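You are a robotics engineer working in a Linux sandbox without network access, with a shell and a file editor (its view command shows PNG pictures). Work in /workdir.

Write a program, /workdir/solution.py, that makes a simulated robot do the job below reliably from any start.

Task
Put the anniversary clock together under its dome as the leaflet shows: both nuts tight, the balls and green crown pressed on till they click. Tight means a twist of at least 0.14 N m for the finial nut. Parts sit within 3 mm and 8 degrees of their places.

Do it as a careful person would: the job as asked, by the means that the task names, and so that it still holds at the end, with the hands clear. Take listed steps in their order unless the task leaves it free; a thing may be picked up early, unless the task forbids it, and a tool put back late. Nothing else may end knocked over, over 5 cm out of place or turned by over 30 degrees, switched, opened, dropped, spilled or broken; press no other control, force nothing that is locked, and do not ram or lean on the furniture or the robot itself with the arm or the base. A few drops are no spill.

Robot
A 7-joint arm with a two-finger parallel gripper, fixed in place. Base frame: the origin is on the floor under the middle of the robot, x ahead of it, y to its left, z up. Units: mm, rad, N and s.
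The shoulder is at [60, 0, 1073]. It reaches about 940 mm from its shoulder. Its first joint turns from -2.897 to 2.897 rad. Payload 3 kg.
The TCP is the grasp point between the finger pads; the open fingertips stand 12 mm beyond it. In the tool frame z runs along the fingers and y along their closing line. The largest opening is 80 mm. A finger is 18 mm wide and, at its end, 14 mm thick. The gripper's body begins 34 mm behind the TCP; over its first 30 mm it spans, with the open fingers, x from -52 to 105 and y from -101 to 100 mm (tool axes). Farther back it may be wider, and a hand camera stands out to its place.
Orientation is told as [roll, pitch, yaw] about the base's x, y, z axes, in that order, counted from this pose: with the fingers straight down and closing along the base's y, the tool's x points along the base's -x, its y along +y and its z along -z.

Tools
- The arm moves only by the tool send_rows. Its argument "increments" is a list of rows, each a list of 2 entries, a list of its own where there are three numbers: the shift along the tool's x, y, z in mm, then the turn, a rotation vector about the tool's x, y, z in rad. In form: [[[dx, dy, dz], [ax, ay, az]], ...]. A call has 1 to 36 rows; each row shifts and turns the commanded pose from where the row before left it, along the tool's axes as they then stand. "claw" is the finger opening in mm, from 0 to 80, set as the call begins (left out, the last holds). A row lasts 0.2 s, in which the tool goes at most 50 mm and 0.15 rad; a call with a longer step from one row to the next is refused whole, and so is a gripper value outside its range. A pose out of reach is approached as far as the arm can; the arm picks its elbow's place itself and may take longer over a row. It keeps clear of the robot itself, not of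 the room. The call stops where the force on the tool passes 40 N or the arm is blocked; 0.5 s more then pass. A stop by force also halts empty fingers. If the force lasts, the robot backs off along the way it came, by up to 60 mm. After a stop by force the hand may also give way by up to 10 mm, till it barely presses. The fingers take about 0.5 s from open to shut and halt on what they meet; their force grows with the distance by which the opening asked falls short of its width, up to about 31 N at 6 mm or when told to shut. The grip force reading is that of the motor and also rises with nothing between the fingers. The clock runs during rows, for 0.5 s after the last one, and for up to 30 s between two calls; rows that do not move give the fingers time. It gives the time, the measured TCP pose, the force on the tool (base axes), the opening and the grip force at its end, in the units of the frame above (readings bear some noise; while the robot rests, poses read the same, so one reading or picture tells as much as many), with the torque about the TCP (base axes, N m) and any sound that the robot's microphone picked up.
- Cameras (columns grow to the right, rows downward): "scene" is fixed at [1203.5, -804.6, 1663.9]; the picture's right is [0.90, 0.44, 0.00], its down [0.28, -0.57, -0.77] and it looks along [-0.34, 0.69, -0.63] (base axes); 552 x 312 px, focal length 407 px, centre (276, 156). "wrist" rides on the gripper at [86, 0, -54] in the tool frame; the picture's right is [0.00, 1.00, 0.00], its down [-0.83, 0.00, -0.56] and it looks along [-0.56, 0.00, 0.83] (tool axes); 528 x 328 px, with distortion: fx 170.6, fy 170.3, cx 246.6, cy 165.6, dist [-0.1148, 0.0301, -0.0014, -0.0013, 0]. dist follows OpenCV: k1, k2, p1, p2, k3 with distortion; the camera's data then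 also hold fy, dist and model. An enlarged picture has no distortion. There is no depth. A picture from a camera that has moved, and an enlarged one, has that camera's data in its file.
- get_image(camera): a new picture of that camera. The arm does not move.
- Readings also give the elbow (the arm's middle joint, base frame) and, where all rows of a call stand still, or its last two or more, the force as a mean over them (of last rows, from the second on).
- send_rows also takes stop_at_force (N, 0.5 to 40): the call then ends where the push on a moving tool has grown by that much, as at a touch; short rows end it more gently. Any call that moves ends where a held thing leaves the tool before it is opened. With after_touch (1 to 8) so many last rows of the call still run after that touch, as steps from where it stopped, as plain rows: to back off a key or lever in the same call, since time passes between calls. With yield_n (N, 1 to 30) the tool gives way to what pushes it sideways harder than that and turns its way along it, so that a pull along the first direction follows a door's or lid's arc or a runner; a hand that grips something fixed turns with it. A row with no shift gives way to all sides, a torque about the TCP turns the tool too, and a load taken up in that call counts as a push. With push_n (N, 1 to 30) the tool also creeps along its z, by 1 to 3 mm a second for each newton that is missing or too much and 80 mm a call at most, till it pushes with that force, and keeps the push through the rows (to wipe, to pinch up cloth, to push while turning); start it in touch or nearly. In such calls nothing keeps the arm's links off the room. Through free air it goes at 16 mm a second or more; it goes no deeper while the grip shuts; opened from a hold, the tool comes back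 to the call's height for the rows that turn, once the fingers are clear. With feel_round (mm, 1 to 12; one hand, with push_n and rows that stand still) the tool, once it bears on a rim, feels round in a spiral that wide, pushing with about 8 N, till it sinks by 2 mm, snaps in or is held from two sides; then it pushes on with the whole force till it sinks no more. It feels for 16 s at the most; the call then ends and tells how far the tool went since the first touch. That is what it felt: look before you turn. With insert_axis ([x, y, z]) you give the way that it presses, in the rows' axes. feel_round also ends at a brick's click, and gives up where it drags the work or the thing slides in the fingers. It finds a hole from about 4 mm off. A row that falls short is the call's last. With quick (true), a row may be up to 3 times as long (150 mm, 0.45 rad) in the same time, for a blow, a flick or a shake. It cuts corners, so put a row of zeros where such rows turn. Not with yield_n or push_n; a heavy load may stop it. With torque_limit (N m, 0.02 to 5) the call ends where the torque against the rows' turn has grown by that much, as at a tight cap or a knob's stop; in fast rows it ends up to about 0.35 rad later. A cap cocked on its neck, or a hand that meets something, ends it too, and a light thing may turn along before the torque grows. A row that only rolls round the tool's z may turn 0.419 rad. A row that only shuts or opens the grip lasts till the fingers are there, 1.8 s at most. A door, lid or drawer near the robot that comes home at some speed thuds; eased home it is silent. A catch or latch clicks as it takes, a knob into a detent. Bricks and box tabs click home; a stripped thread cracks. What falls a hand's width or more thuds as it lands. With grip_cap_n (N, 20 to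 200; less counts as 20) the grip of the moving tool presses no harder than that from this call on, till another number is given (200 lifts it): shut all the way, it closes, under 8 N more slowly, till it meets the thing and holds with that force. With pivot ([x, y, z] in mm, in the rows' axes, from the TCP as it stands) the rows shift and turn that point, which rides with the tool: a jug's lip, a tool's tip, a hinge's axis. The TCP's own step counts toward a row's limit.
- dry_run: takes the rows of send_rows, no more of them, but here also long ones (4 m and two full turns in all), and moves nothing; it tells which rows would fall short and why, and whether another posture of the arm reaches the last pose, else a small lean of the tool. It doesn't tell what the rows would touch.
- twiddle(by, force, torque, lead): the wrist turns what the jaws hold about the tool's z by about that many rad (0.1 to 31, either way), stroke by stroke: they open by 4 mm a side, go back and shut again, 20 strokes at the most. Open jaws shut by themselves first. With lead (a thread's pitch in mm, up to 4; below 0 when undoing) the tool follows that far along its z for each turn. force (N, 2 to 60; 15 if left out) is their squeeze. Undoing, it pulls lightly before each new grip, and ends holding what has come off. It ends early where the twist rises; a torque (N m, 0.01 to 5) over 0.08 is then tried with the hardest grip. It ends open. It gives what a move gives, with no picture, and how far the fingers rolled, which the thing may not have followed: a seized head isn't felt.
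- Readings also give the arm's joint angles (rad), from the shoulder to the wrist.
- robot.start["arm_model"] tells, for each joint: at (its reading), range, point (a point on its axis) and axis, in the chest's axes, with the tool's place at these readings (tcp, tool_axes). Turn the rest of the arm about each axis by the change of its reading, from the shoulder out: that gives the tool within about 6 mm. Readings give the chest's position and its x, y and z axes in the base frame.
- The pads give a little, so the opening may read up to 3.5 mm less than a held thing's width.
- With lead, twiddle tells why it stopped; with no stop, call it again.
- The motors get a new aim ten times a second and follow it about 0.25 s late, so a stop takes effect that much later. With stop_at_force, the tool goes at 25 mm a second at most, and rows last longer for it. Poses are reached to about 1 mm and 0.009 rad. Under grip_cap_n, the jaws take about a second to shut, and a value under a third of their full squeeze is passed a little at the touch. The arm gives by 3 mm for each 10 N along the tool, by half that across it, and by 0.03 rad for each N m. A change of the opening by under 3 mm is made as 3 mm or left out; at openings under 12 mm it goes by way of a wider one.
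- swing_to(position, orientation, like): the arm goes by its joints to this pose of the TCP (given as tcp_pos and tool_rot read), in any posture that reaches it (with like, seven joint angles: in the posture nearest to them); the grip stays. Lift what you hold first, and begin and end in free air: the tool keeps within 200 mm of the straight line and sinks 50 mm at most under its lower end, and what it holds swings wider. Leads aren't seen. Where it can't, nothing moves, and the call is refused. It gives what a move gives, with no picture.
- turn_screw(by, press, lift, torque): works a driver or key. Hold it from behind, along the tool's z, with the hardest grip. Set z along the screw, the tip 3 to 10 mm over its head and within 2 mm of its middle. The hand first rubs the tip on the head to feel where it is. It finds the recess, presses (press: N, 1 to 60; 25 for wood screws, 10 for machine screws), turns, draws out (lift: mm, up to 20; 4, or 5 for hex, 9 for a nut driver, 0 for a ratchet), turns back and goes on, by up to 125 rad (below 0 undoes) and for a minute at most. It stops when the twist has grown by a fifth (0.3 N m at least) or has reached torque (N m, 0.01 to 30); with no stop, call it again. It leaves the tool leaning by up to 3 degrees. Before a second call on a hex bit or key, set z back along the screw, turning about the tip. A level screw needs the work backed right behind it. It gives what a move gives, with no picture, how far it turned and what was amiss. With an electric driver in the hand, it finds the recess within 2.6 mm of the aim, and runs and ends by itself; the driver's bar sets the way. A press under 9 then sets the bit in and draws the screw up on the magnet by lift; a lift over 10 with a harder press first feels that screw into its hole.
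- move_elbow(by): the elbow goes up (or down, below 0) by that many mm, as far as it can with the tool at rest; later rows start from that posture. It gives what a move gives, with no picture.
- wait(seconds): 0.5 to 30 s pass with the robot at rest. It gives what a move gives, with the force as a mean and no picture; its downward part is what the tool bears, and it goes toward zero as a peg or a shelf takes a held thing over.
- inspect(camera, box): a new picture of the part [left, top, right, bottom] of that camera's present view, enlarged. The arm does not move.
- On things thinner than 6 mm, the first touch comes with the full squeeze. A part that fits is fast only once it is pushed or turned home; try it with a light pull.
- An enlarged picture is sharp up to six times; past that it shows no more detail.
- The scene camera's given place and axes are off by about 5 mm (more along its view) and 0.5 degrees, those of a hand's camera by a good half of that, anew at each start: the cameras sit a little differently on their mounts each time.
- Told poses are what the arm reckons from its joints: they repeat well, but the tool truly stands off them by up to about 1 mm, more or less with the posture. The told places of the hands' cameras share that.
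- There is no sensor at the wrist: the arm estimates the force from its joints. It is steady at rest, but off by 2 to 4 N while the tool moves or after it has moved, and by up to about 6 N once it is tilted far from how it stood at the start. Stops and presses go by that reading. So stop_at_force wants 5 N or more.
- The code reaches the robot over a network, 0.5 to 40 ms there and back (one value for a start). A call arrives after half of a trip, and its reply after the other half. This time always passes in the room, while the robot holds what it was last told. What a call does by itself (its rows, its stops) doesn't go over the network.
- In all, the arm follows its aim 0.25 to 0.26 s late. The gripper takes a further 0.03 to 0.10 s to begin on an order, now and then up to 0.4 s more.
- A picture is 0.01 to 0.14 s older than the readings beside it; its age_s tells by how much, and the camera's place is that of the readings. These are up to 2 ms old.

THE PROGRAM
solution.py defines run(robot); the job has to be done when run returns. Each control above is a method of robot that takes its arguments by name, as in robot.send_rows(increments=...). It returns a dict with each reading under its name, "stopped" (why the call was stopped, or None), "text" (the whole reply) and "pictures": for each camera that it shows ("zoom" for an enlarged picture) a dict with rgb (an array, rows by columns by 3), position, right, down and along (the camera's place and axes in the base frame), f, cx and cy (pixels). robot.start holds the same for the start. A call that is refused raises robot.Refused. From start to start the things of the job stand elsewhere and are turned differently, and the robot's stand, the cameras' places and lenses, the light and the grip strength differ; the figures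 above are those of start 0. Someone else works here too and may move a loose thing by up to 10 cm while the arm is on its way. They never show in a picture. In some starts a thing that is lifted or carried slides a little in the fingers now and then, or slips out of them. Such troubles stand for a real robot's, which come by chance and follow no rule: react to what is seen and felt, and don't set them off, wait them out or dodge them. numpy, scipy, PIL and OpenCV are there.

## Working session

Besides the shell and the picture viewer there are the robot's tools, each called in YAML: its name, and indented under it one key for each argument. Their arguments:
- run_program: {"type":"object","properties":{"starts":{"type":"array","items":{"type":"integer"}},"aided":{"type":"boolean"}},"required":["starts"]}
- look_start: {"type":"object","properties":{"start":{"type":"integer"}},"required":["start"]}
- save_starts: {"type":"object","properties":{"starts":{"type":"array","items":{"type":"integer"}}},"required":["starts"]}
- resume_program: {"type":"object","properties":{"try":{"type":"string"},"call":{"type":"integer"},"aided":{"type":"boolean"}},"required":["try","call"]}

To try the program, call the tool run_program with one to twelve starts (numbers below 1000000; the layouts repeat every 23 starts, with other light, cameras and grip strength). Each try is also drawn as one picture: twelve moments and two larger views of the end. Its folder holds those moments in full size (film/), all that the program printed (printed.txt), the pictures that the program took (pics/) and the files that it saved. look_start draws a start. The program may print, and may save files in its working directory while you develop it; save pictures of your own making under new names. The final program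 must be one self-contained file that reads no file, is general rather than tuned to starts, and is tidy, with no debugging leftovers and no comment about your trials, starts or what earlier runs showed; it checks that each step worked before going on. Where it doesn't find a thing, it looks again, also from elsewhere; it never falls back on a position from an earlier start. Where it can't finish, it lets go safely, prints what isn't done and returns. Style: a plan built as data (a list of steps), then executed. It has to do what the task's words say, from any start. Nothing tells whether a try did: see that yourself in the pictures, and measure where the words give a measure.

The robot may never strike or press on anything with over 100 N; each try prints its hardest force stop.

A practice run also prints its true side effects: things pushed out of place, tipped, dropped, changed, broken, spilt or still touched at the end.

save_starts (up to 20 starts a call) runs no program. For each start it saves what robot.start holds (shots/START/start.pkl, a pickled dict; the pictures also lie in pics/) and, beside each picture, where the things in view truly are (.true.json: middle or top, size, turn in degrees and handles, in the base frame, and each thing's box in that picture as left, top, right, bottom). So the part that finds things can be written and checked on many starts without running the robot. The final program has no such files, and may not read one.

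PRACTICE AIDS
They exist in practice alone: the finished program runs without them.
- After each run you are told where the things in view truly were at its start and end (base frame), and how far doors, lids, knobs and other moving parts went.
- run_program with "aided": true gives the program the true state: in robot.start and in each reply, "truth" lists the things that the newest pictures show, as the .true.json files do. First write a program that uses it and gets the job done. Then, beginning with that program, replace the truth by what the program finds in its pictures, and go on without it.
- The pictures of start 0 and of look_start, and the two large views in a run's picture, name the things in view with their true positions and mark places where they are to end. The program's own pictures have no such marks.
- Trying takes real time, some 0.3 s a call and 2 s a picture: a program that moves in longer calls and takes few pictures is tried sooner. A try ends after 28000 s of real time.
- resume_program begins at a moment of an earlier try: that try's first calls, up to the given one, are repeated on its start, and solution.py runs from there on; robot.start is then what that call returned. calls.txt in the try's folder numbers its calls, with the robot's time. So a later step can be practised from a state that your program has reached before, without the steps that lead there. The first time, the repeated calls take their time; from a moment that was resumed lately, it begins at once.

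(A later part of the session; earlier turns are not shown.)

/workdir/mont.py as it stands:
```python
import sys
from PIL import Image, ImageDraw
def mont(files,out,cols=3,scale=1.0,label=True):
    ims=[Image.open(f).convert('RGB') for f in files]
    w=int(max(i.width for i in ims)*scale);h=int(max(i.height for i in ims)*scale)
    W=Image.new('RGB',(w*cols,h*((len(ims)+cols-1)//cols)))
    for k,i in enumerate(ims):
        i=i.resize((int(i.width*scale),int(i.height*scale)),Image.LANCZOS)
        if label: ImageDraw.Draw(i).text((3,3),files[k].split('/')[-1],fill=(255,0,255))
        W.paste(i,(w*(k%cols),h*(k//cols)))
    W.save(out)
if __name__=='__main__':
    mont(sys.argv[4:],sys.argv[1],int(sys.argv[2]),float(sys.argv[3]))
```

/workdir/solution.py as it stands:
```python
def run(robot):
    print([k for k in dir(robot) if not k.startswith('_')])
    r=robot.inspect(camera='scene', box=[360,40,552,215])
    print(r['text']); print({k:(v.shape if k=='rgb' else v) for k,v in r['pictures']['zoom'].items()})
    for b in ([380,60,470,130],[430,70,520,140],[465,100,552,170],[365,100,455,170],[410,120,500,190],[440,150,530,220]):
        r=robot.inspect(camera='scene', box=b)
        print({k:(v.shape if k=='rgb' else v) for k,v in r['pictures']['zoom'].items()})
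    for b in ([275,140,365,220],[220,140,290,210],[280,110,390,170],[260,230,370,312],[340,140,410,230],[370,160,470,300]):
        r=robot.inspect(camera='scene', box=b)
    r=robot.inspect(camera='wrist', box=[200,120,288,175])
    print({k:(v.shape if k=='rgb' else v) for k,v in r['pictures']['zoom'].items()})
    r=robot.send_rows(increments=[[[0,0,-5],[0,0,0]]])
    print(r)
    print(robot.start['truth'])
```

View /workdir/pics/m.png

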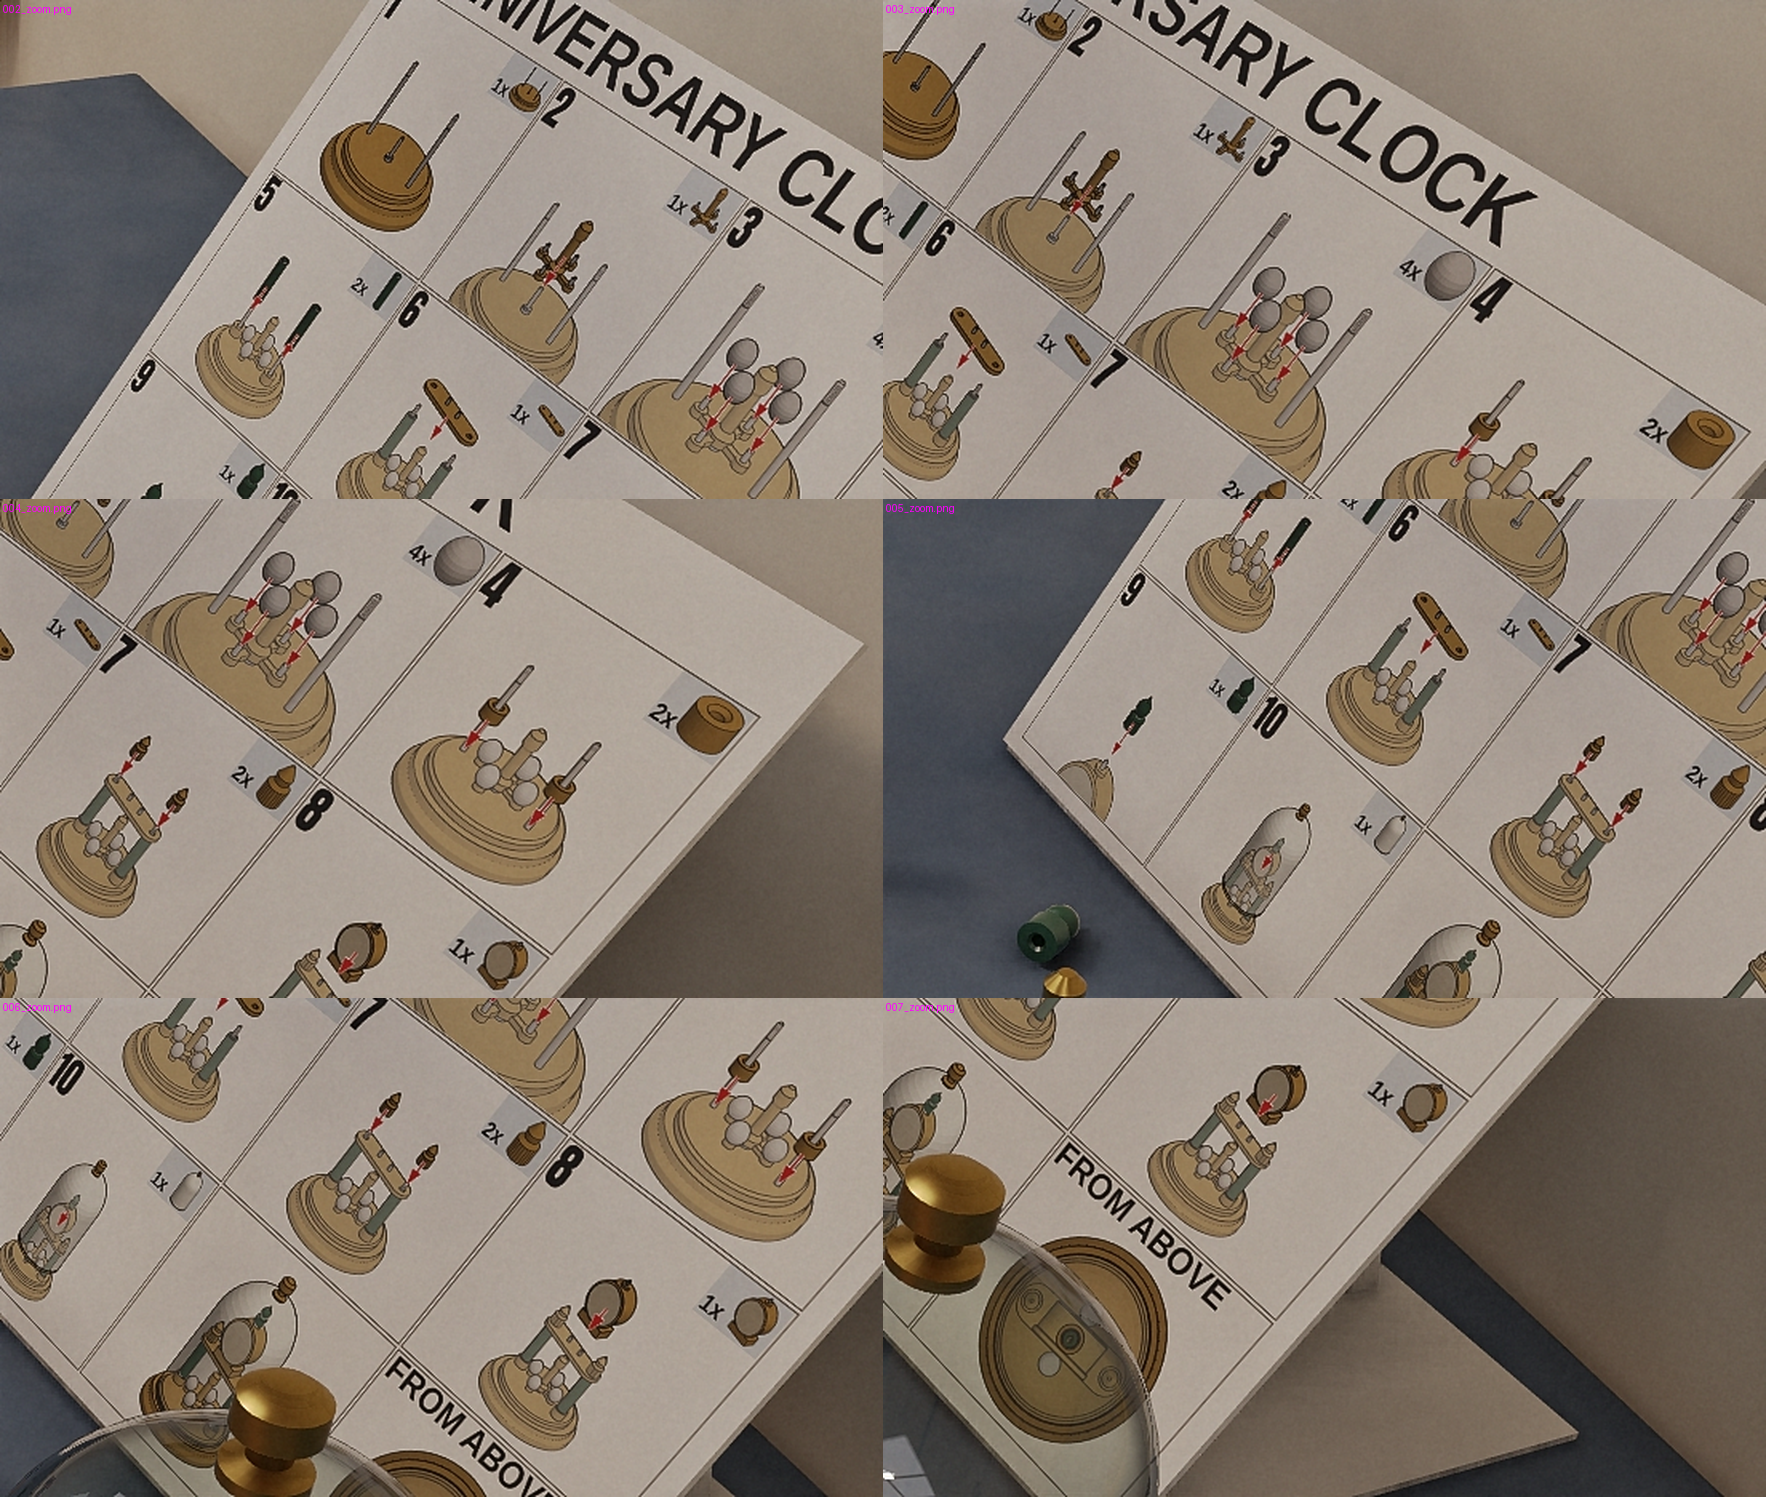

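View /workdir/pics/m2.png

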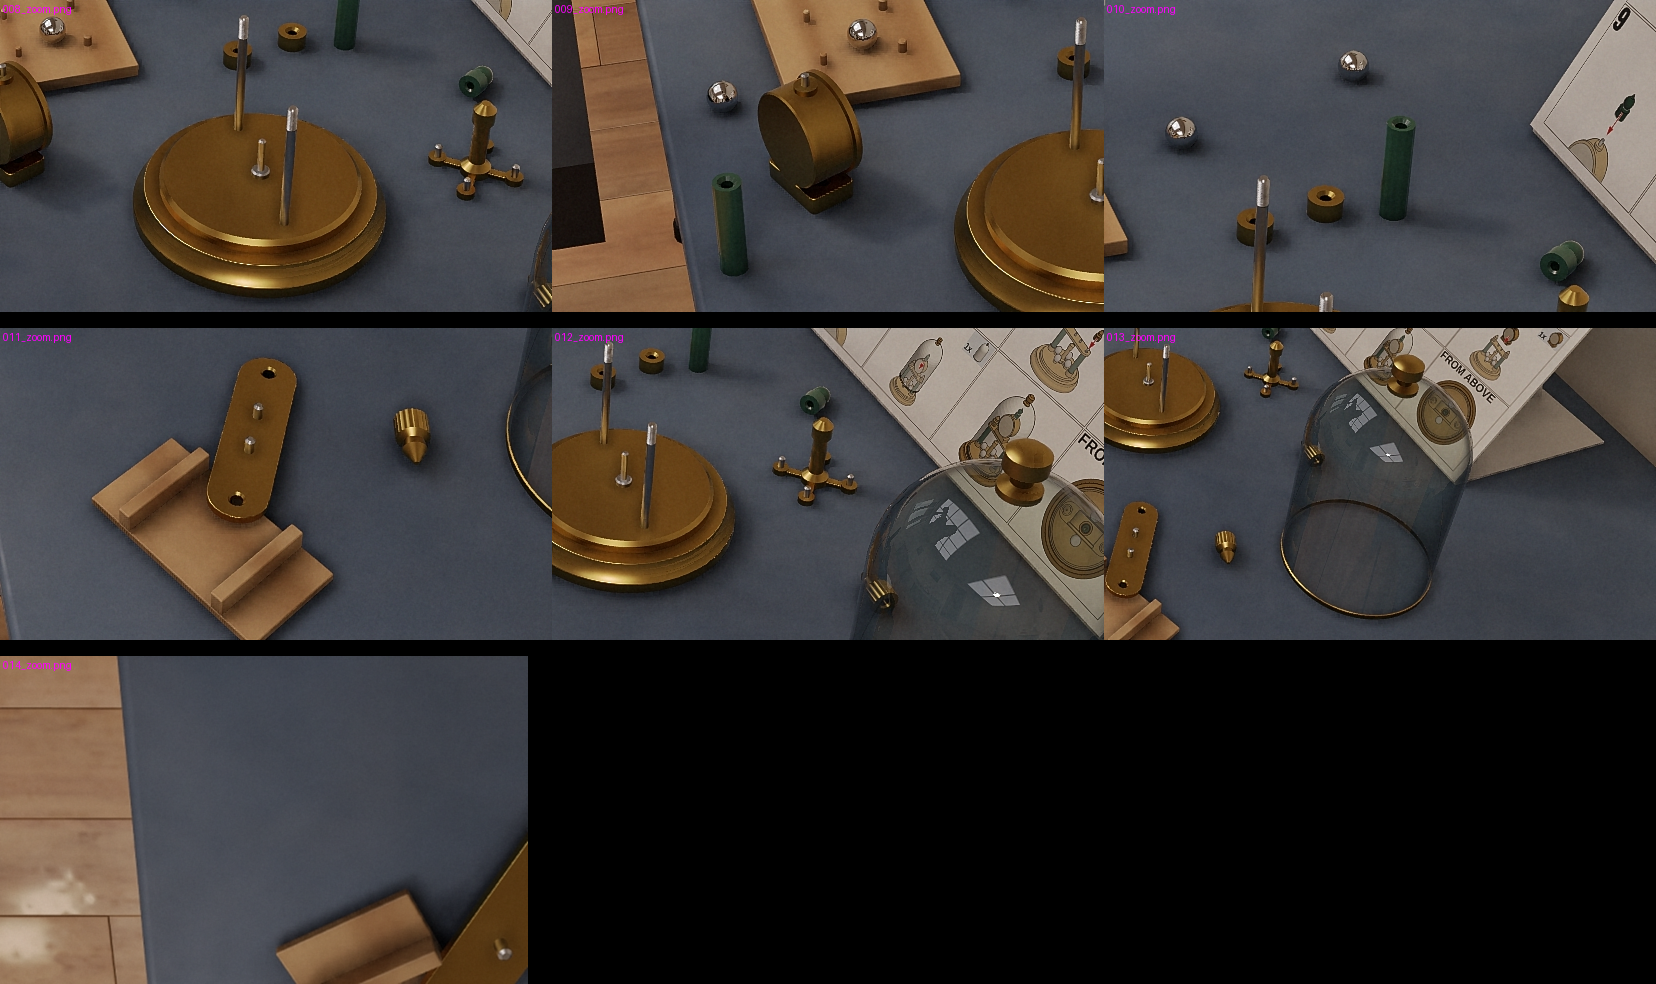

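```bash
cd /workdir; cat > tr.py <<'E'
import json,sys,pickle,numpy as np
def truth(s):
    seen={}
    for c in ('scene','wrist'):
        for t in json.load(open(f'shots/{s}/pics/000_{c}.true.json'))['things']:
            seen[(t['name'],tuple(t['centre']))]=t
    return list(seen.values())
if __name__=='__main__':
  for s in range(25):
    T=truth(s)
    d=pickle.load(open(f'shots/{s}/start.pkl','rb'))
    sc=d['pictures']['scene']
    b=[t for t in T if t['name']=='clock base'][0]
    dm=[t for t in T if t['name']=='glass dome']
    r=lambda t:int(np.hypot(t['centre'][0]-60,t['centre'][1]))
    print(s,len(T),'base',b['centre'][:2],b['yaw'],'r',r(b),'dome',[(t['centre'][:2],r(t)) for t in dm],'rmin/max',min(map(r,T)),max(r(t) for t in T if t['name']!='glass dome'),'cam',sc['position'].round(),sc['f'],'dist',int(np.linalg.norm(sc['position']-b['centre'])))
    odd=[]
    for t in T:
        n=t['name']
        norm={'finial nut':90,'clock crown':97}.get(n,0)
        if t['tilt']!=norm or abs(t['foot_top_z'][0]-740)>2: odd.append(f"{n} tilt {t['tilt']} z{t['centre'][2]} {t['foot_top_z']}")
    print('      ',odd)
E
python3 tr.py
```

```text
0 14 base [721.0, 271.0] 122.0 r 714 dome [([897.0, 148.0], 849)] rmin/max 426 872 cam [1204. -805. 1664.] 406.8 dist 1460
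       ['pillar foot tilt 0 z757.0 [751.0, 763.0]']
1 16 base [300.0, 490.0] 0.0 r 545 dome [([555.0, 614.0], 788)] rmin/max 306 727 cam [1032.  221. 1427.] 406.8 dist 1000
       ['clock platform tilt 4 z751.0 [740.0, 762.0]', 'pendulum ball tilt 0 z760.0 [751.0, 769.0]']
2 16 base [642.0, 225.0] -50.0 r 623 dome [([859.0, 107.0], 806)] rmin/max 370 759 cam [  43.  426. 1621.] 296.0 dist 1035
       ['clock pillar tilt 0 z782.0 [751.0, 813.0]', 'pendulum ball tilt 53 z750.0 [735.0, 765.0]']
3 16 base [493.0, 502.0] -47.0 r 662 dome [([818.0, 240.0], 795)] rmin/max 477 829 cam [ 640. -281. 1565.] 359.6 dist 1103
       ['clock pillar tilt 90 z747.0 [737.0, 758.0]', 'clock platform tilt 13 z751.0 [740.0, 761.0]', 'pendulum ball tilt 0 z760.0 [751.0, 769.0]']
4 16 base [550.0, 413.0] -48.0 r 640 dome [([909.0, 278.0], 893)] rmin/max 485 830 cam [-203.  592. 1552.] 332.4 dist 1078
       ['clock platform tilt 0 z765.0 [758.0, 772.0]']
5 16 base [580.0, 199.0] 85.0 r 556 dome [([569.0, -256.0], 569)] rmin/max 328 771 cam [-105.  547. 1621.] 348.1 dist 1123
       []
6 16 base [417.0, 531.0] -70.0 r 639 dome [([656.0, 260.0], 650)] rmin/max 390 806 cam [-622.  717. 1623.] 428.6 dist 1337
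       ['pendulum ball tilt 0 z760.0 [751.0, 769.0]']
7 16 base [491.0, 624.0] -138.0 r 758 dome [([724.0, 426.0], 788)] rmin/max 450 838 cam [-361.  967. 1436.] 356.8 dist 1116
       ['pendulum ball tilt 155 z749.0 [735.0, 762.0]']
8 16 base [212.0, 432.0] 91.0 r 457 dome [([647.0, 286.0], 652)] rmin/max 364 797 cam [-738.  708. 1702.] 428.6 dist 1337
       []
9 16 base [479.0, 362.0] -52.0 r 553 dome [([902.0, 320.0], 900)] rmin/max 462 804 cam [ -42.  654. 1633.] 319.3 dist 1023
       ['pillar foot tilt 0 z757.0 [751.0, 763.0]']
10 16 base [480.0, 524.0] -132.0 r 671 dome [([799.0, 373.0], 827)] rmin/max 480 855 cam [-364.  683. 1563.] 316.6 dist 1148
       ['clock platform tilt 4 z751.0 [740.0, 761.0]', 'pendulum ball tilt 0 z760.0 [751.0, 769.0]']
11 16 base [499.0, 503.0] -60.0 r 667 dome [([712.0, 138.0], 666)] rmin/max 440 709 cam [ 642. -434. 1478.] 416.3 dist 1164
       []
12 16 base [662.0, 215.0] 34.0 r 639 dome [([967.0, 38.0], 907)] rmin/max 406 808 cam [  33.  537. 1549.] 315.1 dist 1028
       ['clock platform tilt 22 z759.0 [738.0, 780.0]', 'pendulum ball tilt 0 z760.0 [751.0, 769.0]', 'pendulum ball tilt 0 z760.0 [751.0, 769.0]']
13 16 base [679.0, -282.0] -179.0 r 680 dome [([739.0, -622.0], 920)] rmin/max 319 813 cam [ 124. -907. 1521.] 324.0 dist 1103
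       ['clock platform tilt 36 z761.0 [738.0, 785.0]']
14 16 base [556.0, 238.0] -49.0 r 550 dome [([915.0, 154.0], 868)] rmin/max 350 724 cam [ 984. -691. 1657.] 428.6 dist 1333
       ['clock pillar tilt 0 z782.0 [751.0, 813.0]', 'clock pillar tilt 90 z747.0 [737.0, 758.0]', 'pendulum ball tilt 0 z760.0 [751.0, 769.0]']
15 16 base [540.0, 250.0] -90.0 r 541 dome [([534.0, -198.0], 513)] rmin/max 320 845 cam [ 268. 1063. 1444.] 315.8 dist 1071
       ['pendulum ball tilt 155 z749.0 [736.0, 762.0]', 'pendulum ball tilt 81 z749.0 [735.0, 763.0]', 'pendulum ball tilt 0 z760.0 [751.0, 769.0]']
16 16 base [458.0, 543.0] -86.0 r 673 dome [([803.0, 314.0], 806)] rmin/max 450 805 cam [  52.  316. 1803.] 376.5 dist 1104
       ['pillar foot tilt 0 z757.0 [751.0, 763.0]']
17 16 base [510.0, 550.0] 160.0 r 710 dome [([733.0, 286.0], 731)] rmin/max 421 811 cam [-345.  563. 1917.] 428.6 dist 1405
       ['clock pillar tilt 0 z782.0 [751.0, 813.0]', 'pendulum ball tilt 0 z760.0 [751.0, 769.0]']
18 16 base [642.0, -400.0] -85.0 r 706 dome [([730.0, -583.0], 888)] rmin/max 416 811 cam [ 329.  397. 1431.] 341.7 dist 1063
       ['clock pillar tilt 90 z747.0 [737.0, 758.0]', 'clock platform tilt 4 z751.0 [739.0, 762.0]', 'pendulum ball tilt 0 z760.0 [751.0, 769.0]']
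19 16 base [474.0, 409.0] -43.0 r 581 dome [([707.0, 78.0], 651)] rmin/max 419 779 cam [-128.  318. 1599.] 358.4 dist 1003
       ['clock platform tilt 5 z752.0 [740.0, 764.0]', 'pendulum ball tilt 2 z749.0 [740.0, 759.0]']
20 16 base [523.0, 349.0] 149.0 r 579 dome [([898.0, 180.0], 857)] rmin/max 420 779 cam [-247.  343. 1920.] 428.6 dist 1358
       ['pendulum ball tilt 0 z760.0 [751.0, 769.0]']
21 16 base [506.0, 107.0] 28.0 r 458 dome [([896.0, -141.0], 847)] rmin/max 458 880 cam [ 231.  166. 1831.] 391.3 dist 1067
       []
22 16 base [601.0, 229.0] -45.0 r 587 dome [([982.0, 62.0], 924)] rmin/max 404 802 cam [ 928. -614. 1861.] 411.5 dist 1393
       ['pillar foot tilt 90 z750.0 [736.0, 763.0]', 'pendulum ball tilt 0 z760.0 [751.0, 769.0]']
23 16 base [721.0, 271.0] 122.0 r 714 dome [([897.0, 148.0], 849)] rmin/max 426 873 cam [ 587. -240. 2174.] 418.4 dist 1471
       ['pillar foot tilt 0 z757.0 [751.0, 763.0]']
24 16 base [300.0, 490.0] 0.0 r 545 dome [([555.0, 614.0], 788)] rmin/max 306 727 cam [1023.   54. 1350.] 428.6 dist 1007
       ['clock platform tilt 4 z751.0 [740.0, 762.0]', 'pendulum ball tilt 0 z760.0 [751.0, 769.0]']
```

```bash
cd /workdir; python3 mont.py pics/m.png 3 1 $(for i in 12 13 14 15 16 17 18 19 20 21 22 23; do echo shots/$i/pics/000_scene.png; done); python3 - <<'E'
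from tr import *
for s in range(23):
    T=truth(s)
    far=[(t['name'],int(np.hypot(t['centre'][0]-60,t['centre'][1]))) for t in T if np.hypot(t['centre'][0]-60,t['centre'][1])>780 and t['name']!='glass dome']
    # nearest neighbours
    near=[]
    for i,a in enumerate(T):
        for b in T[:i]:
            d=np.hypot(a['centre'][0]-b['centre'][0],a['centre'][1]-b['centre'][1])-max(a['size'][:2])/2-max(b['size'][:2])/2
            if d<18: near.append((a['name'][-6:],b['name'][-6:],int(d)))
    print(s,far,near)
E
```

```text
0 [('clock platform', 872)] [(' board', 'r foot', -63), (' board', 'r foot', -20), (' board', 'pillar', -8), (' board', 'm ball', -50)]
1 [] []
2 [] []
3 [('pillar foot', 829), ('pillar foot', 804), ('clock crown', 794)] []
4 [('pendulum', 830), ('pendulum ball', 804), ('clock crown', 801)] [('m ball', 'vement', 5)]
5 [] []
6 [('pendulum ball', 806)] []
7 [('pillar foot', 838), ('clock movement', 798)] []
8 [('clock crown', 797)] [('al nut', 'atform', 14)]
9 [('pendulum ball', 804)] []
10 [('pendulum', 841), ('pillar foot', 811), ('clock movement', 855)] []
11 [] [('vement', 'atform', 16)]
12 [('clock pillar', 808), ('clock movement', 799)] [(' board', 'ndulum', -2), (' board', 'm ball', -81), (' board', 'm ball', -35)]
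13 [('finial nut', 813)] []
14 [] [('vement', 'ndulum', 16), (' board', 'r foot', -8), (' board', 'pillar', -23), (' board', 'pillar', -17), (' board', 'm ball', -54), (' board', 'm ball', -36)]
15 [('pillar foot', 838), ('pillar foot', 845), ('pendulum ball', 789), ('pendulum ball', 785), ('clock crown', 782)] []
16 [('clock pillar', 805), ('finial nut', 797), ('clock crown', 803)] []
17 [('pendulum ball', 811)] []
18 [('clock platform', 811), ('finial nut', 802)] []
19 [] []
20 [] []
21 [('clock platform', 787), ('finial nut', 880), ('finial nut', 804)] []
22 [('pendulum', 780), ('clock movement', 802), ('finial nut', 795)] [('atform', 'k base', -16)]
```

View /workdir/pics/m.png

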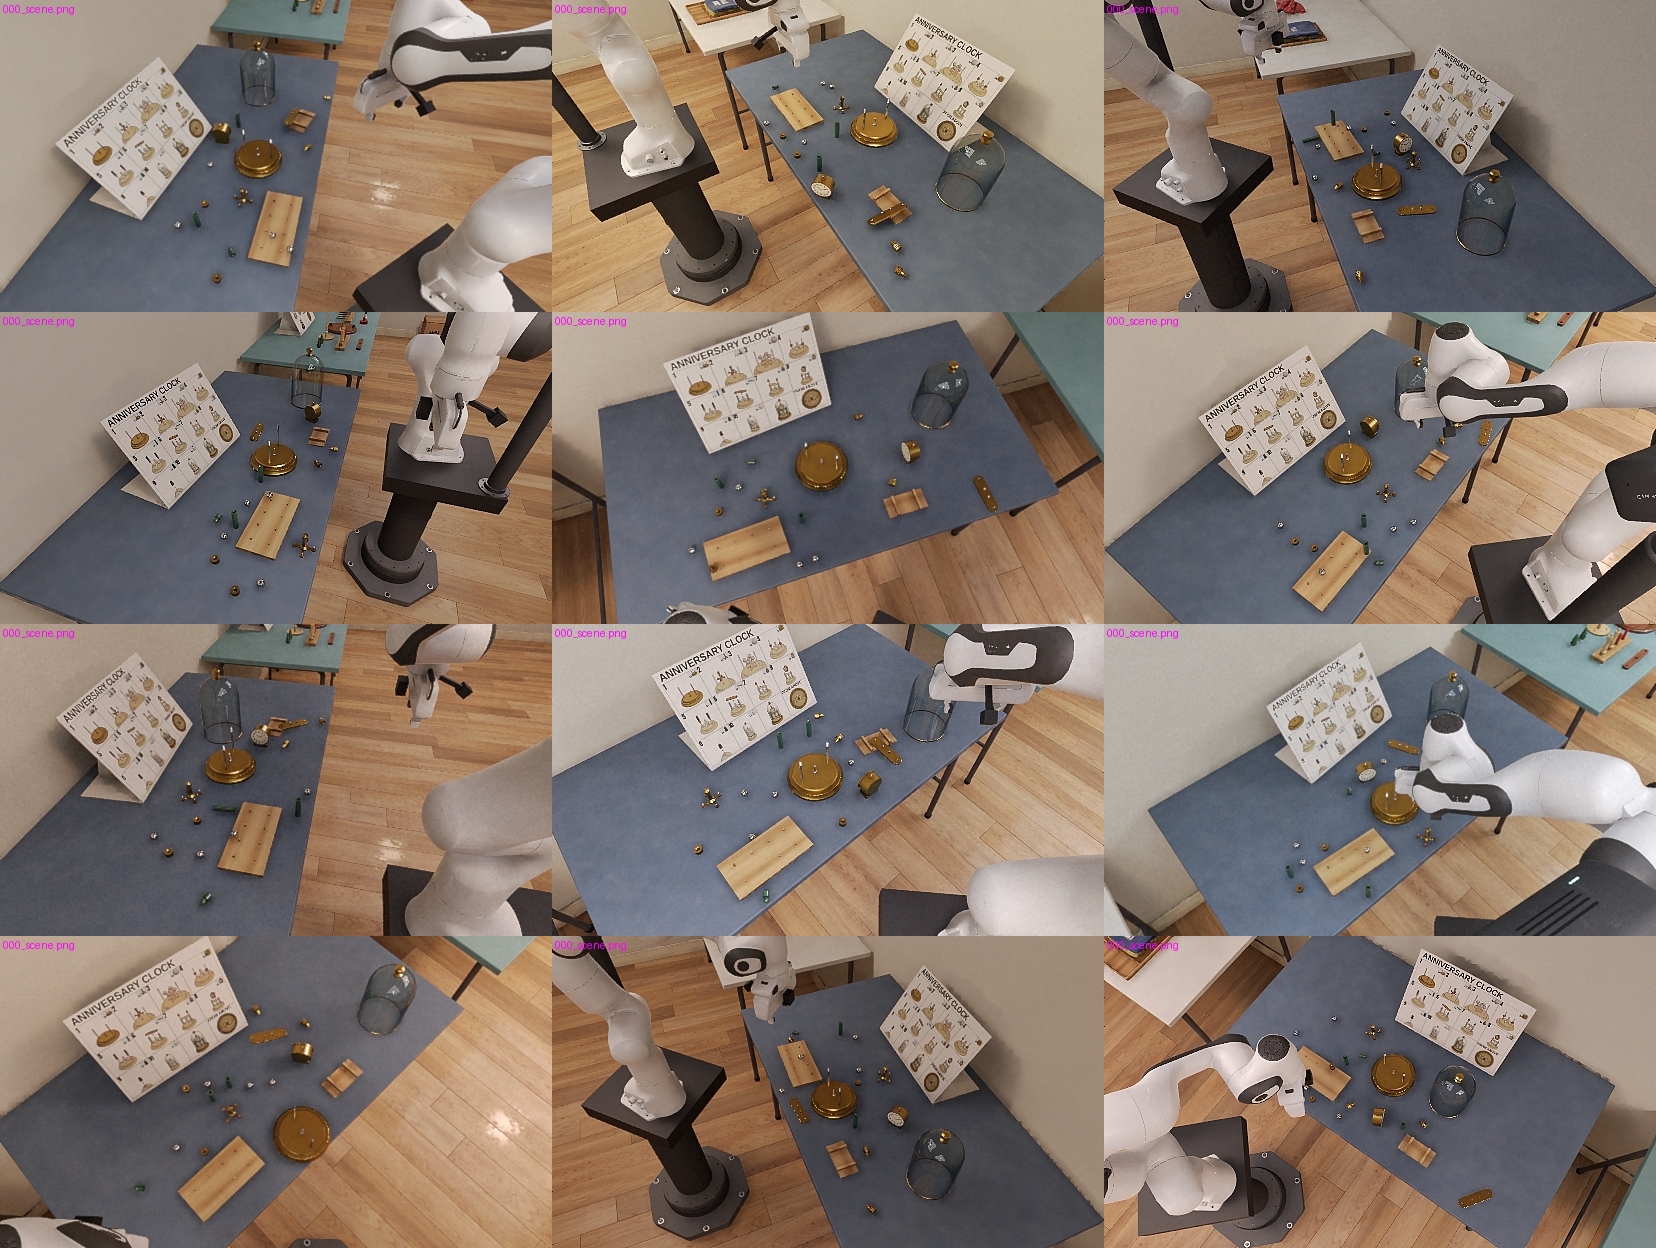

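```bash
mkdir -p /workdir/dev && cd /workdir/dev && cat > xlib.py <<'E'
import numpy as np, pickle
from scipy.spatial.transform import Rotation as Rot
np.set_printoptions(precision=2,suppress=True,linewidth=160)
R0=np.diag([-1.,1,-1])
def T_(R,p):
    T=np.eye(4);T[:3,:3]=R;T[:3,3]=p;return T
def pose_of(r): return T_(Rot.from_euler('xyz',r['tool_rot']).as_matrix()@R0,r['tcp_pos'])
def rpy(T): return Rot.from_matrix(T[:3,:3]@R0).as_euler('xyz')
def tool(p,yaw=0,pitch=0,roll=0): return T_(Rot.from_euler('xyz',[roll,pitch,yaw]).as_matrix()@R0,p)
CAM=np.array([86,0,-54.]);CA=np.array([-0.5635,0,0.826])
class X:
    def __init__(s,robot): s.r=robot; s.last=robot.start; s.T=pose_of(robot.start); s.log=[]
    def up(s,r): s.last=r; s.T=pose_of(r); return r
    def rows(s,A,B,step=40,ang=0.14):
        dp=B[:3,3]-A[:3,3]; w=Rot.from_matrix(A[:3,:3].T@B[:3,:3]).as_rotvec()
        n=int(max(1,np.ceil(np.linalg.norm(dp)/step),np.ceil(np.linalg.norm(w)/ang)))
        out=[];R=A[:3,:3]
        for i in range(n):
            out.append([(R.T@dp/n).tolist(),(w/n).tolist()]);R=R@Rot.from_rotvec(w/n).as_matrix()
        return out
    def go(s,B,step=40,still=0,**k):
        rows=s.rows(s.T,B,step)+[[[0,0,0],[0,0,0]]]*still
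        while rows:
            r=s.up(s.r.send_rows(increments=rows[:36],**k));rows=rows[36:]
            if r['stopped']: print('stopped',r['stopped']);break
        return r
    def err(s,B): return np.r_[s.T[:3,3]-B[:3,3],1000*Rot.from_matrix(s.T[:3,:3]@B[:3,:3].T).as_rotvec()]
    def zoom(s,P,size,tag=''):
        T=s.T;c=T[:3,:3].T@(np.asarray(P)-T[:3,3])-CAM
        z=c@CA;x=c[1]/z;y=c@np.array([-0.826,0,-0.5635])/z
        r2=x*x+y*y;k=1-0.1148*r2+0.0301*r2*r2
        u=246.6+170.6*x*k;v=165.6+170.3*y*k
        h=max(27.4,170*size/z/2);w=h*528/328
        r=s.r.inspect(camera='wrist',box=[int(max(0,u-w)),int(max(0,v-h)),int(min(528,u+w)),int(min(328,v+h))])
        p=r['pictures']['zoom'];s.log.append(dict(p,T=T.copy(),tag=tag,P=P,q=s.last['joint angles'],grip=s.last['grip_width']));return p
    def view(s,P,yaw,pitch,dist,off=0):
        T=tool([0,0,0],yaw,pitch);R=T[:3,:3]
        d=Rot.from_rotvec([0,off,0]).apply(CA)
        T[:3,3]=np.asarray(P)-R@(CAM+d*dist);return T
    def save(s,n='log.pkl'): pickle.dump(s.log,open(n,'wb'))
def find(robot,name): return [t for t in robot.start['truth'] if t['name']==name]
E
cat > e1.py <<'E'
def run(robot):
    x=X(robot)
    for i in range(6):
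        r=x.up(robot.send_rows(increments=[[[0.3,0,0],[0,0,0]]]));print(r['tcp_pos'],r['tool_rot'],r['force'])
    for i in range(3):
        r=x.up(robot.send_rows(increments=[[[0,0,0],[0,0,0]]]));print(r['tcp_pos'],r['tool_rot'],r['force'])
    r=x.up(robot.wait(seconds=2));print(r['tcp_pos'],r['tool_rot'],r['force'])
    for p,yaw,pitch in (([300,400,950],0.5,0),([200,500,930],1.5,-0.4),([300,490,950],0.2,0)):
        B=tool(p,yaw,pitch)
        r=x.go(B);print('err',x.err(B),r['force'],r['joint angles'])
        for i in range(4):
            r=x.go(B);print('   ',x.err(B),r['force'])
    for g in (80,40,20,0):
        x.up(robot.send_rows(increments=[[[0,0,0],[0,0,0]]]*2,claw=g));print(x.last['text'])
        r=robot.get_image(camera='wrist');print(r.keys(),r['text'])
    x.zoom(x.T[:3,3],40,'fingers')
    x.up(robot.send_rows(increments=[[[0,0,0],[0,0,0]]]*2,claw=30))
    x.zoom(x.T[:3,3],50,'fingers')
    x.up(robot.send_rows(increments=[[[0,0,0],[0,0,0]]]*2,claw=80))
    for yaw in (0.2,0.2-np.pi/2,0.2+np.pi/2):
        x.go(tool([400,380,1000],yaw))
        s=robot.start['pictures']['scene'];c=x.T[:3,3]+[0,0,60]-s['position'];u=s['cx']+s['f']*(c@s['right'])/(c@s['along']);v=s['cy']+s['f']*(c@s['down'])/(c@s['along'])
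        r=robot.inspect(camera='scene',box=[int(u-110),max(0,int(v-80)),int(u+110),int(v+70)])
    print(robot.dry_run(increments=[[[0,0,-600],[0,0,0]],[[-900,0,0],[0,0,0]]]))
    x.save()
E
cat xlib.py e1.py > ../solution.py
```

```text
(no output)
```

run_program:
  starts: [1]

```text
start 1: the program ran to its end; ended at 39 s after 44 calls; force stops 0; side effects: none; picture: runs/005_start1/film.png
truly, at the start (base frame, mm): clock base middle [300.0, 490.0, 801.0], turned 0.0 degrees; pendulum middle [298.0, 643.0, 769.0], turned 52.0 degrees; pillar foot middle [128.0, 571.0, 746.0], turned -110.0 degrees; clock pillar middle [273.0, 285.0, 771.0], turned 61.0 degrees; pillar foot middle [141.0, 525.0, 746.0], turned 33.0 degrees; clock pillar middle [138.0, 609.0, 771.0], turned 91.0 degrees; clock platform middle [499.0, 412.0, 751.0], turned 152.0 degrees; clock movement middle [213.0, 340.0, 781.0], turned -156.0 degrees; glass dome middle [555.0, 614.0, 860.0], turned 78.0 degrees; pendulum ball middle [-9.0, 636.0, 749.0], turned -115.0 degrees; pendulum ball middle [94.0, 396.0, 760.0], turned 114.0 degrees; pendulum ball middle [124.0, 300.0, 749.0], turned -108.0 degrees; pendulum ball middle [39.0, 509.0, 749.0], turned -28.0 degrees; finial nut middle [423.0, 630.0, 749.0], turned -176.0 degrees; finial nut middle [526.0, 496.0, 749.0], turned -15.0 degrees; clock crown middle [211.0, 684.0, 748.0], turned 128.0 degrees
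truly, at the end (base frame, mm): clock base middle [300.0, 490.0, 801.0], turned 0.0 degrees; pendulum middle [298.0, 643.0, 769.0], turned 52.0 degrees; pillar foot middle [128.0, 571.0, 746.0], turned -110.0 degrees; clock pillar middle [273.0, 285.0, 771.0], turned 61.0 degrees; pillar foot middle [141.0, 525.0, 746.0], turned 33.0 degrees; clock pillar middle [138.0, 609.0, 771.0], turned 91.0 degrees; clock platform middle [499.0, 412.0, 751.0], turned 152.0 degrees; clock movement middle [213.0, 340.0, 781.0], turned -156.0 degrees; glass dome middle [555.0, 614.0, 860.0], turned 78.0 degrees; pendulum ball middle [-9.0, 636.0, 749.0], turned -115.0 degrees; pendulum ball middle [94.0, 396.0, 760.0], turned 114.0 degrees; pendulum ball middle [124.0, 300.0, 749.0], turned -108.0 degrees; pendulum ball middle [39.0, 509.0, 749.0], turned -28.0 degrees; finial nut middle [423.0, 630.0, 749.0], turned -176.0 degrees; finial nut middle [526.0, 496.0, 749.0], turned -15.0 degrees; clock crown middle [211.0, 684.0, 748.0], turned 128.0 degrees
   0.8  -1.74 -6.48  2.99] [-0.7, 0.0, 0.8]
    [ 0.1   0.1  -0.6  -0.78  3.92 -6.  ] [-0.8, 0.1, 1.5]
clock: 24.6
tcp_pos: [300.0, 490.1, 949.6]
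tool_rot: [0.0, 0.004, 0.194]
force: [-0.8, 0.1, 1.5]
mean force: [-0.85, 0.05, 1.43]
wrist_torque: [-0.13, -0.2, 0.0]
grip_width: 80.0
grip_force: 0.0
joint angles: [1.056, 0.154, 0.059, 2.21, -0.009, 0.78, 0.927]
elbow: [119.9, 115.1, 1373.1]
joints allow a turn about the tool's z of: [1.222, -4.538]
chest position: [0.1, -0.1, 1073.1]
chest axes: [[1.0, 0.0, 0.0], [0.0, 1.0, 0.0], [0.0, 0.0, 1.0]]
dict_keys(['stopped', 'text', 'taken', 'pictures']) taken
clock: 25.8
tcp_pos: [300.1, 489.1, 949.9]
tool_rot: [0.0, 0.004, 0.194]
force: [-0.3, 0.8, 1.6]
mean force: [-0.38, 0.64, 1.6]
wrist_torque: [-0.22, -0.11, 0.07]
grip_width: 39.9
grip_force: 0.0
joint angles: [1.056, 0.152, 0.059, 2.213, -0.009, 0.778, 0.927]
elbow: [119.0, 115.0, 1373.1]
joints allow a turn about the tool's z of: [1.222, -4.538]
chest position: [0.1, -0.1, 1073.1]
chest axes: [[1.0, 0.0, 0.0], [0.0, 1.0, 0.0], [0.0, 0.0, 1.0]]
dict_keys(['stopped', 'text', 'taken', 'pictures']) taken
clock: 26.9
tcp_pos: [300.1, 489.0, 949.9]
tool_rot: [0.0, 0.004, 0.194]
force: [-0.3, 0.7, 1.6]
mean force: [-0.24, 0.8, 1.65]
wrist_torque: [-0.22, -0.12, 0.04]
grip_width: 19.9
grip_force: 0.2
joint angles: [1.056, 0.152, 0.059, 2.213, -0.009, 0.778, 0.927]
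elbow: [119.0, 115.0, 1373.1]
joints allow a turn about the tool's z of: [1.222, -4.538]
chest position: [0.1, -0.1, 1073.1]
chest axes: [[1.0, 0.0, 0.0], [0.0, 1.0, 0.0], [0.0, 0.0, 1.0]]
dict_keys(['stopped', 'text', 'taken', 'pictures']) taken
clock: 28.0
tcp_pos: [300.1, 489.1, 949.9]
tool_rot: [0.0, 0.004, 0.194]
force: [-0.3, 0.8, 1.6]
mean force: [-0.23, 0.81, 1.65]
wrist_torque: [-0.22, -0.1, 0.01]
grip_width: 0.0
grip_force: 23.3
joint angles: [1.056, 0.152, 0.059, 2.213, -0.009, 0.778, 0.927]
elbow: [119.0, 115.0, 1373.1]
joints allow a turn about the tool's z of: [1.222, -4.538]
chest position: [0.1, -0.1, 1073.1]
chest axes: [[1.0, 0.0, 0.0], [0.0, 1.0, 0.0], [0.0, 0.0, 1.0]]
dict_keys(['stopped', 'text', 'taken', 'pictures']) taken
{'stopped': None, 'text': 'would fall short: row 1, 2 (row 1: joint 7 at its end (1 is at the shoulder); short by 302.0 mm and 0.0 rad; no clear posture reaches the last pose from here)', 'would fall short': 'row 1, 2 (row 1: joint 7 at its end (1 is at the shoulder); short by 302.0 mm and 0.0 rad; no clear posture reaches the last pose from here)', 'pictures': {}}
```

```bash
cd /workdir; head -26 runs/005_start1/printed.txt; ls runs/005_start1 runs/005_start1/pics | grep -v json; python3 mont.py pics/m.png 3 1 $(ls runs/005_start1/pics/*.png | tail -9)
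```

```text
[370.6, 313.4, 1023.6] [0.002, 0.0, 0.0] [0.0, 0.0, 0.1]
[369.4, 313.7, 1023.5] [0.002, 0.0, -0.002] [0.2, -0.2, -0.2]
[370.1, 313.3, 1023.5] [0.002, 0.0, -0.002] [0.2, -0.1, -0.3]
[369.1, 313.7, 1023.5] [0.002, 0.0, 0.0] [0.1, -0.5, 0.3]
[369.1, 313.7, 1023.5] [0.002, 0.0, 0.0] [0.1, -0.5, 0.4]
[369.1, 313.7, 1023.5] [0.002, 0.0, 0.0] [0.1, -0.4, 0.4]
[369.1, 313.7, 1023.5] [0.002, 0.0, 0.0] [0.2, -0.5, 0.2]
[369.1, 313.7, 1023.5] [0.002, 0.0, 0.0] [0.1, -0.5, 0.3]
[369.1, 313.7, 1023.5] [0.002, 0.0, 0.0] [0.1, -0.7, 0.3]
[369.1, 313.7, 1023.5] [0.002, 0.0, 0.0] [0.2, -0.5, 0.3]
err [-0.5   0.5   0.1  -4.39 -2.39 -1.  ] [-2.5, -0.2, 0.4] [0.92, -0.056, 0.113, 2.482, 0.003, 0.717, 0.531]
    [ 0.5  -0.4  -0.3   4.39  2.39 -1.  ] [-2.0, 0.3, -0.6]
    [-0.6  -0.2  -0.4   3.51  1.92 -1.  ] [-2.3, -0.1, 0.3]
    [ 0.4  -0.1   0.5  -7.9  -4.31 -1.  ] [-1.8, -0.5, 0.0]
    [-0.1  -0.2   0.    3.51  1.92 -1.  ] [-0.9, -1.0, 1.0]
err [-1.    0.1  -0.7   0.87 -1.9   7.22] [2.6, -1.0, 0.1] [1.045, 0.063, 0.293, 2.566, 0.379, 0.129, -0.539]
    [ 0.2  -0.5   0.4   0.86 -1.91 -4.78] [1.9, -0.9, 0.4]
    [0.5  0.5  0.7  3.57 8.06 6.52] [2.0, -1.4, 0.3]
    [ 0.2  -0.4  -0.8  -6.98  0.51 -4.  ] [0.5, -1.2, 0.1]
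    [-0.4  -0.1   0.5   0.86 -1.91 -4.78] [0.2, -0.6, 1.2]
err [-0.2   0.8   0.1  -3.12 -4.72  0.99] [-2.6, -0.2, 0.5] [1.059, 0.154, 0.058, 2.21, -0.021, 0.778, 0.932]
    [-0.1   0.1  -0.3   8.82  1.8   2.  ] [-1.9, 0.4, -0.2]
    [ 0.    0.2  -0.3  -0.6   2.94  2.  ] [-1.6, 0.1, 0.5]
    [ 0.    0.1   0.8  -1.74 -6.48  2.99] [-0.7, 0.0, 0.8]
    [ 0.1   0.1  -0.6  -0.78  3.92 -6.  ] [-0.8, 0.1, 1.5]
clock: 24.6
runs/005_start1:
calls.txt
film
film.png
log.pkl
pics
printed.txt
solution.py

runs/005_start1/pics:
000_scene.png
000_wrist.png
031_wrist.png
033_wrist.png
036_wrist.png
038_wrist.png
039_zoom.png
041_zoom.png
044_zoom.png
047_zoom.png
049_zoom.png
```

View /workdir/pics/m.png

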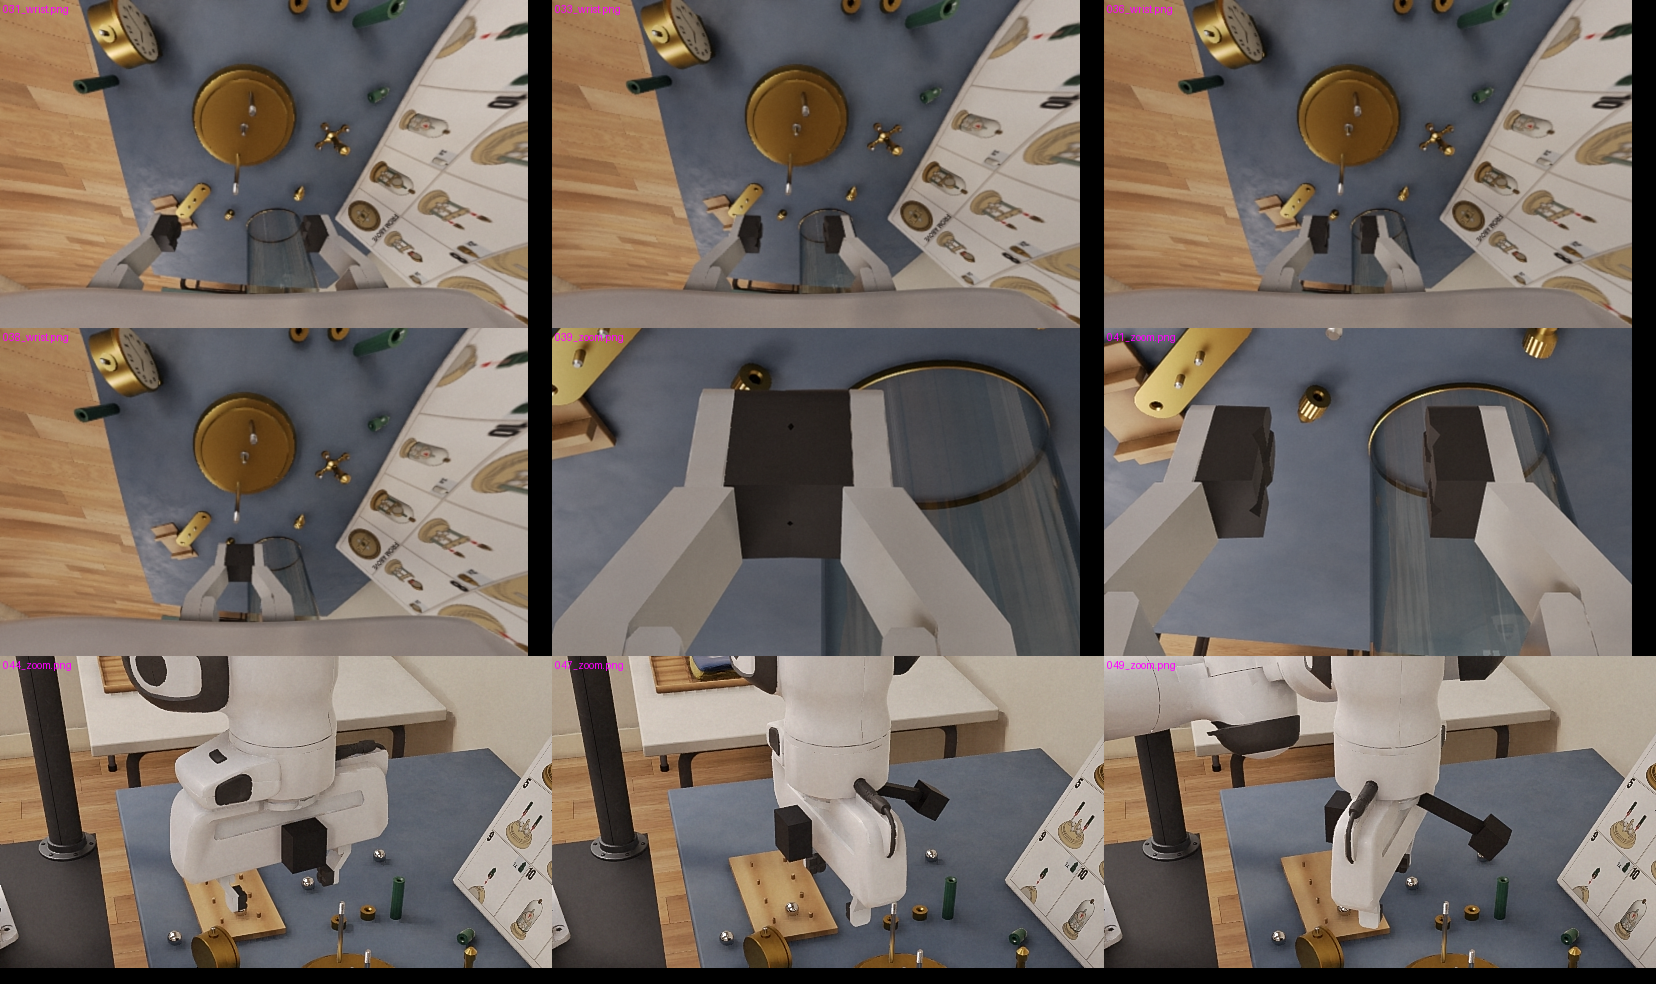

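```bash
cd /workdir/dev && cat > e2.py <<'E'
def run(robot):
    x=X(robot)
    def shot(P,size,tag,yaw,pitch,dist,off=0):
        T=x.view(P,yaw,pitch,dist,off)
        print(tag,T[:3,3])
        assert T[2,3]>875 or tag in('mov','plat','nut2','pil'),tag
        U=x.T.copy();U[2,3]=max(U[2,3],930);x.go(U)
        U=T.copy();U[2,3]=max(U[2,3],930);x.go(U);x.go(T,still=1)
        x.zoom(P,size,tag)
    shot([300,490,790],190,'base',0.0,-0.25,260)
    x.zoom([300,490,780],40,'basepin');x.zoom([260,490,850],40,'rodtip')
    shot([300,490,790],190,'base',np.pi/2,-0.35,260)
    x.zoom([300,490,780],40,'basepin');x.zoom([255,490,850],40,'rodtip');x.zoom([345,490,850],40,'rodtip');x.zoom([345,490,790],40,'rodfoot');x.zoom([380,490,755],50,'rim');x.zoom([220,490,755],50,'rim')
    shot([300,490,790],190,'base',np.pi/4,0.3,240)
    shot([298,643,769],75,'pend',np.pi/2,-0.2,230)
    x.zoom([211,684,748],40,'crown')
    shot([298,643,769],75,'pend',np.pi/4,0.3,200)
    x.zoom([211,684,748],40,'crown');x.zoom([423,630,749],40,'nut')
    shot([211,684,748],40,'crown',128*np.pi/180-np.pi/2,0.5,180)
    shot([135,550,746],60,'feet',np.pi/2,-0.1,230)
    x.zoom([138,609,771],70,'pillar');x.zoom([39,509,749],30,'ball');x.zoom([94,396,760],30,'ball')
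    shot([213,340,781],100,'mov',0.4+np.pi/2,-0.3,200)
    shot([213,340,781],100,'mov',0.4,-0.3,200)
    shot([213,340,781],100,'mov',0.4-np.pi/2,-0.3,200)
    shot([499,412,751],130,'plat',0.3,-0.1,210)
    x.zoom([499,412,751],45,'platpins');x.zoom([526,496,749],35,'nut')
    x.zoom([555,614,960],70,'knob');x.zoom([555,614,860],280,'dome')
    x.save()
E
cat xlib.py e2.py > ../solution.py
```

```text
(no output)
```

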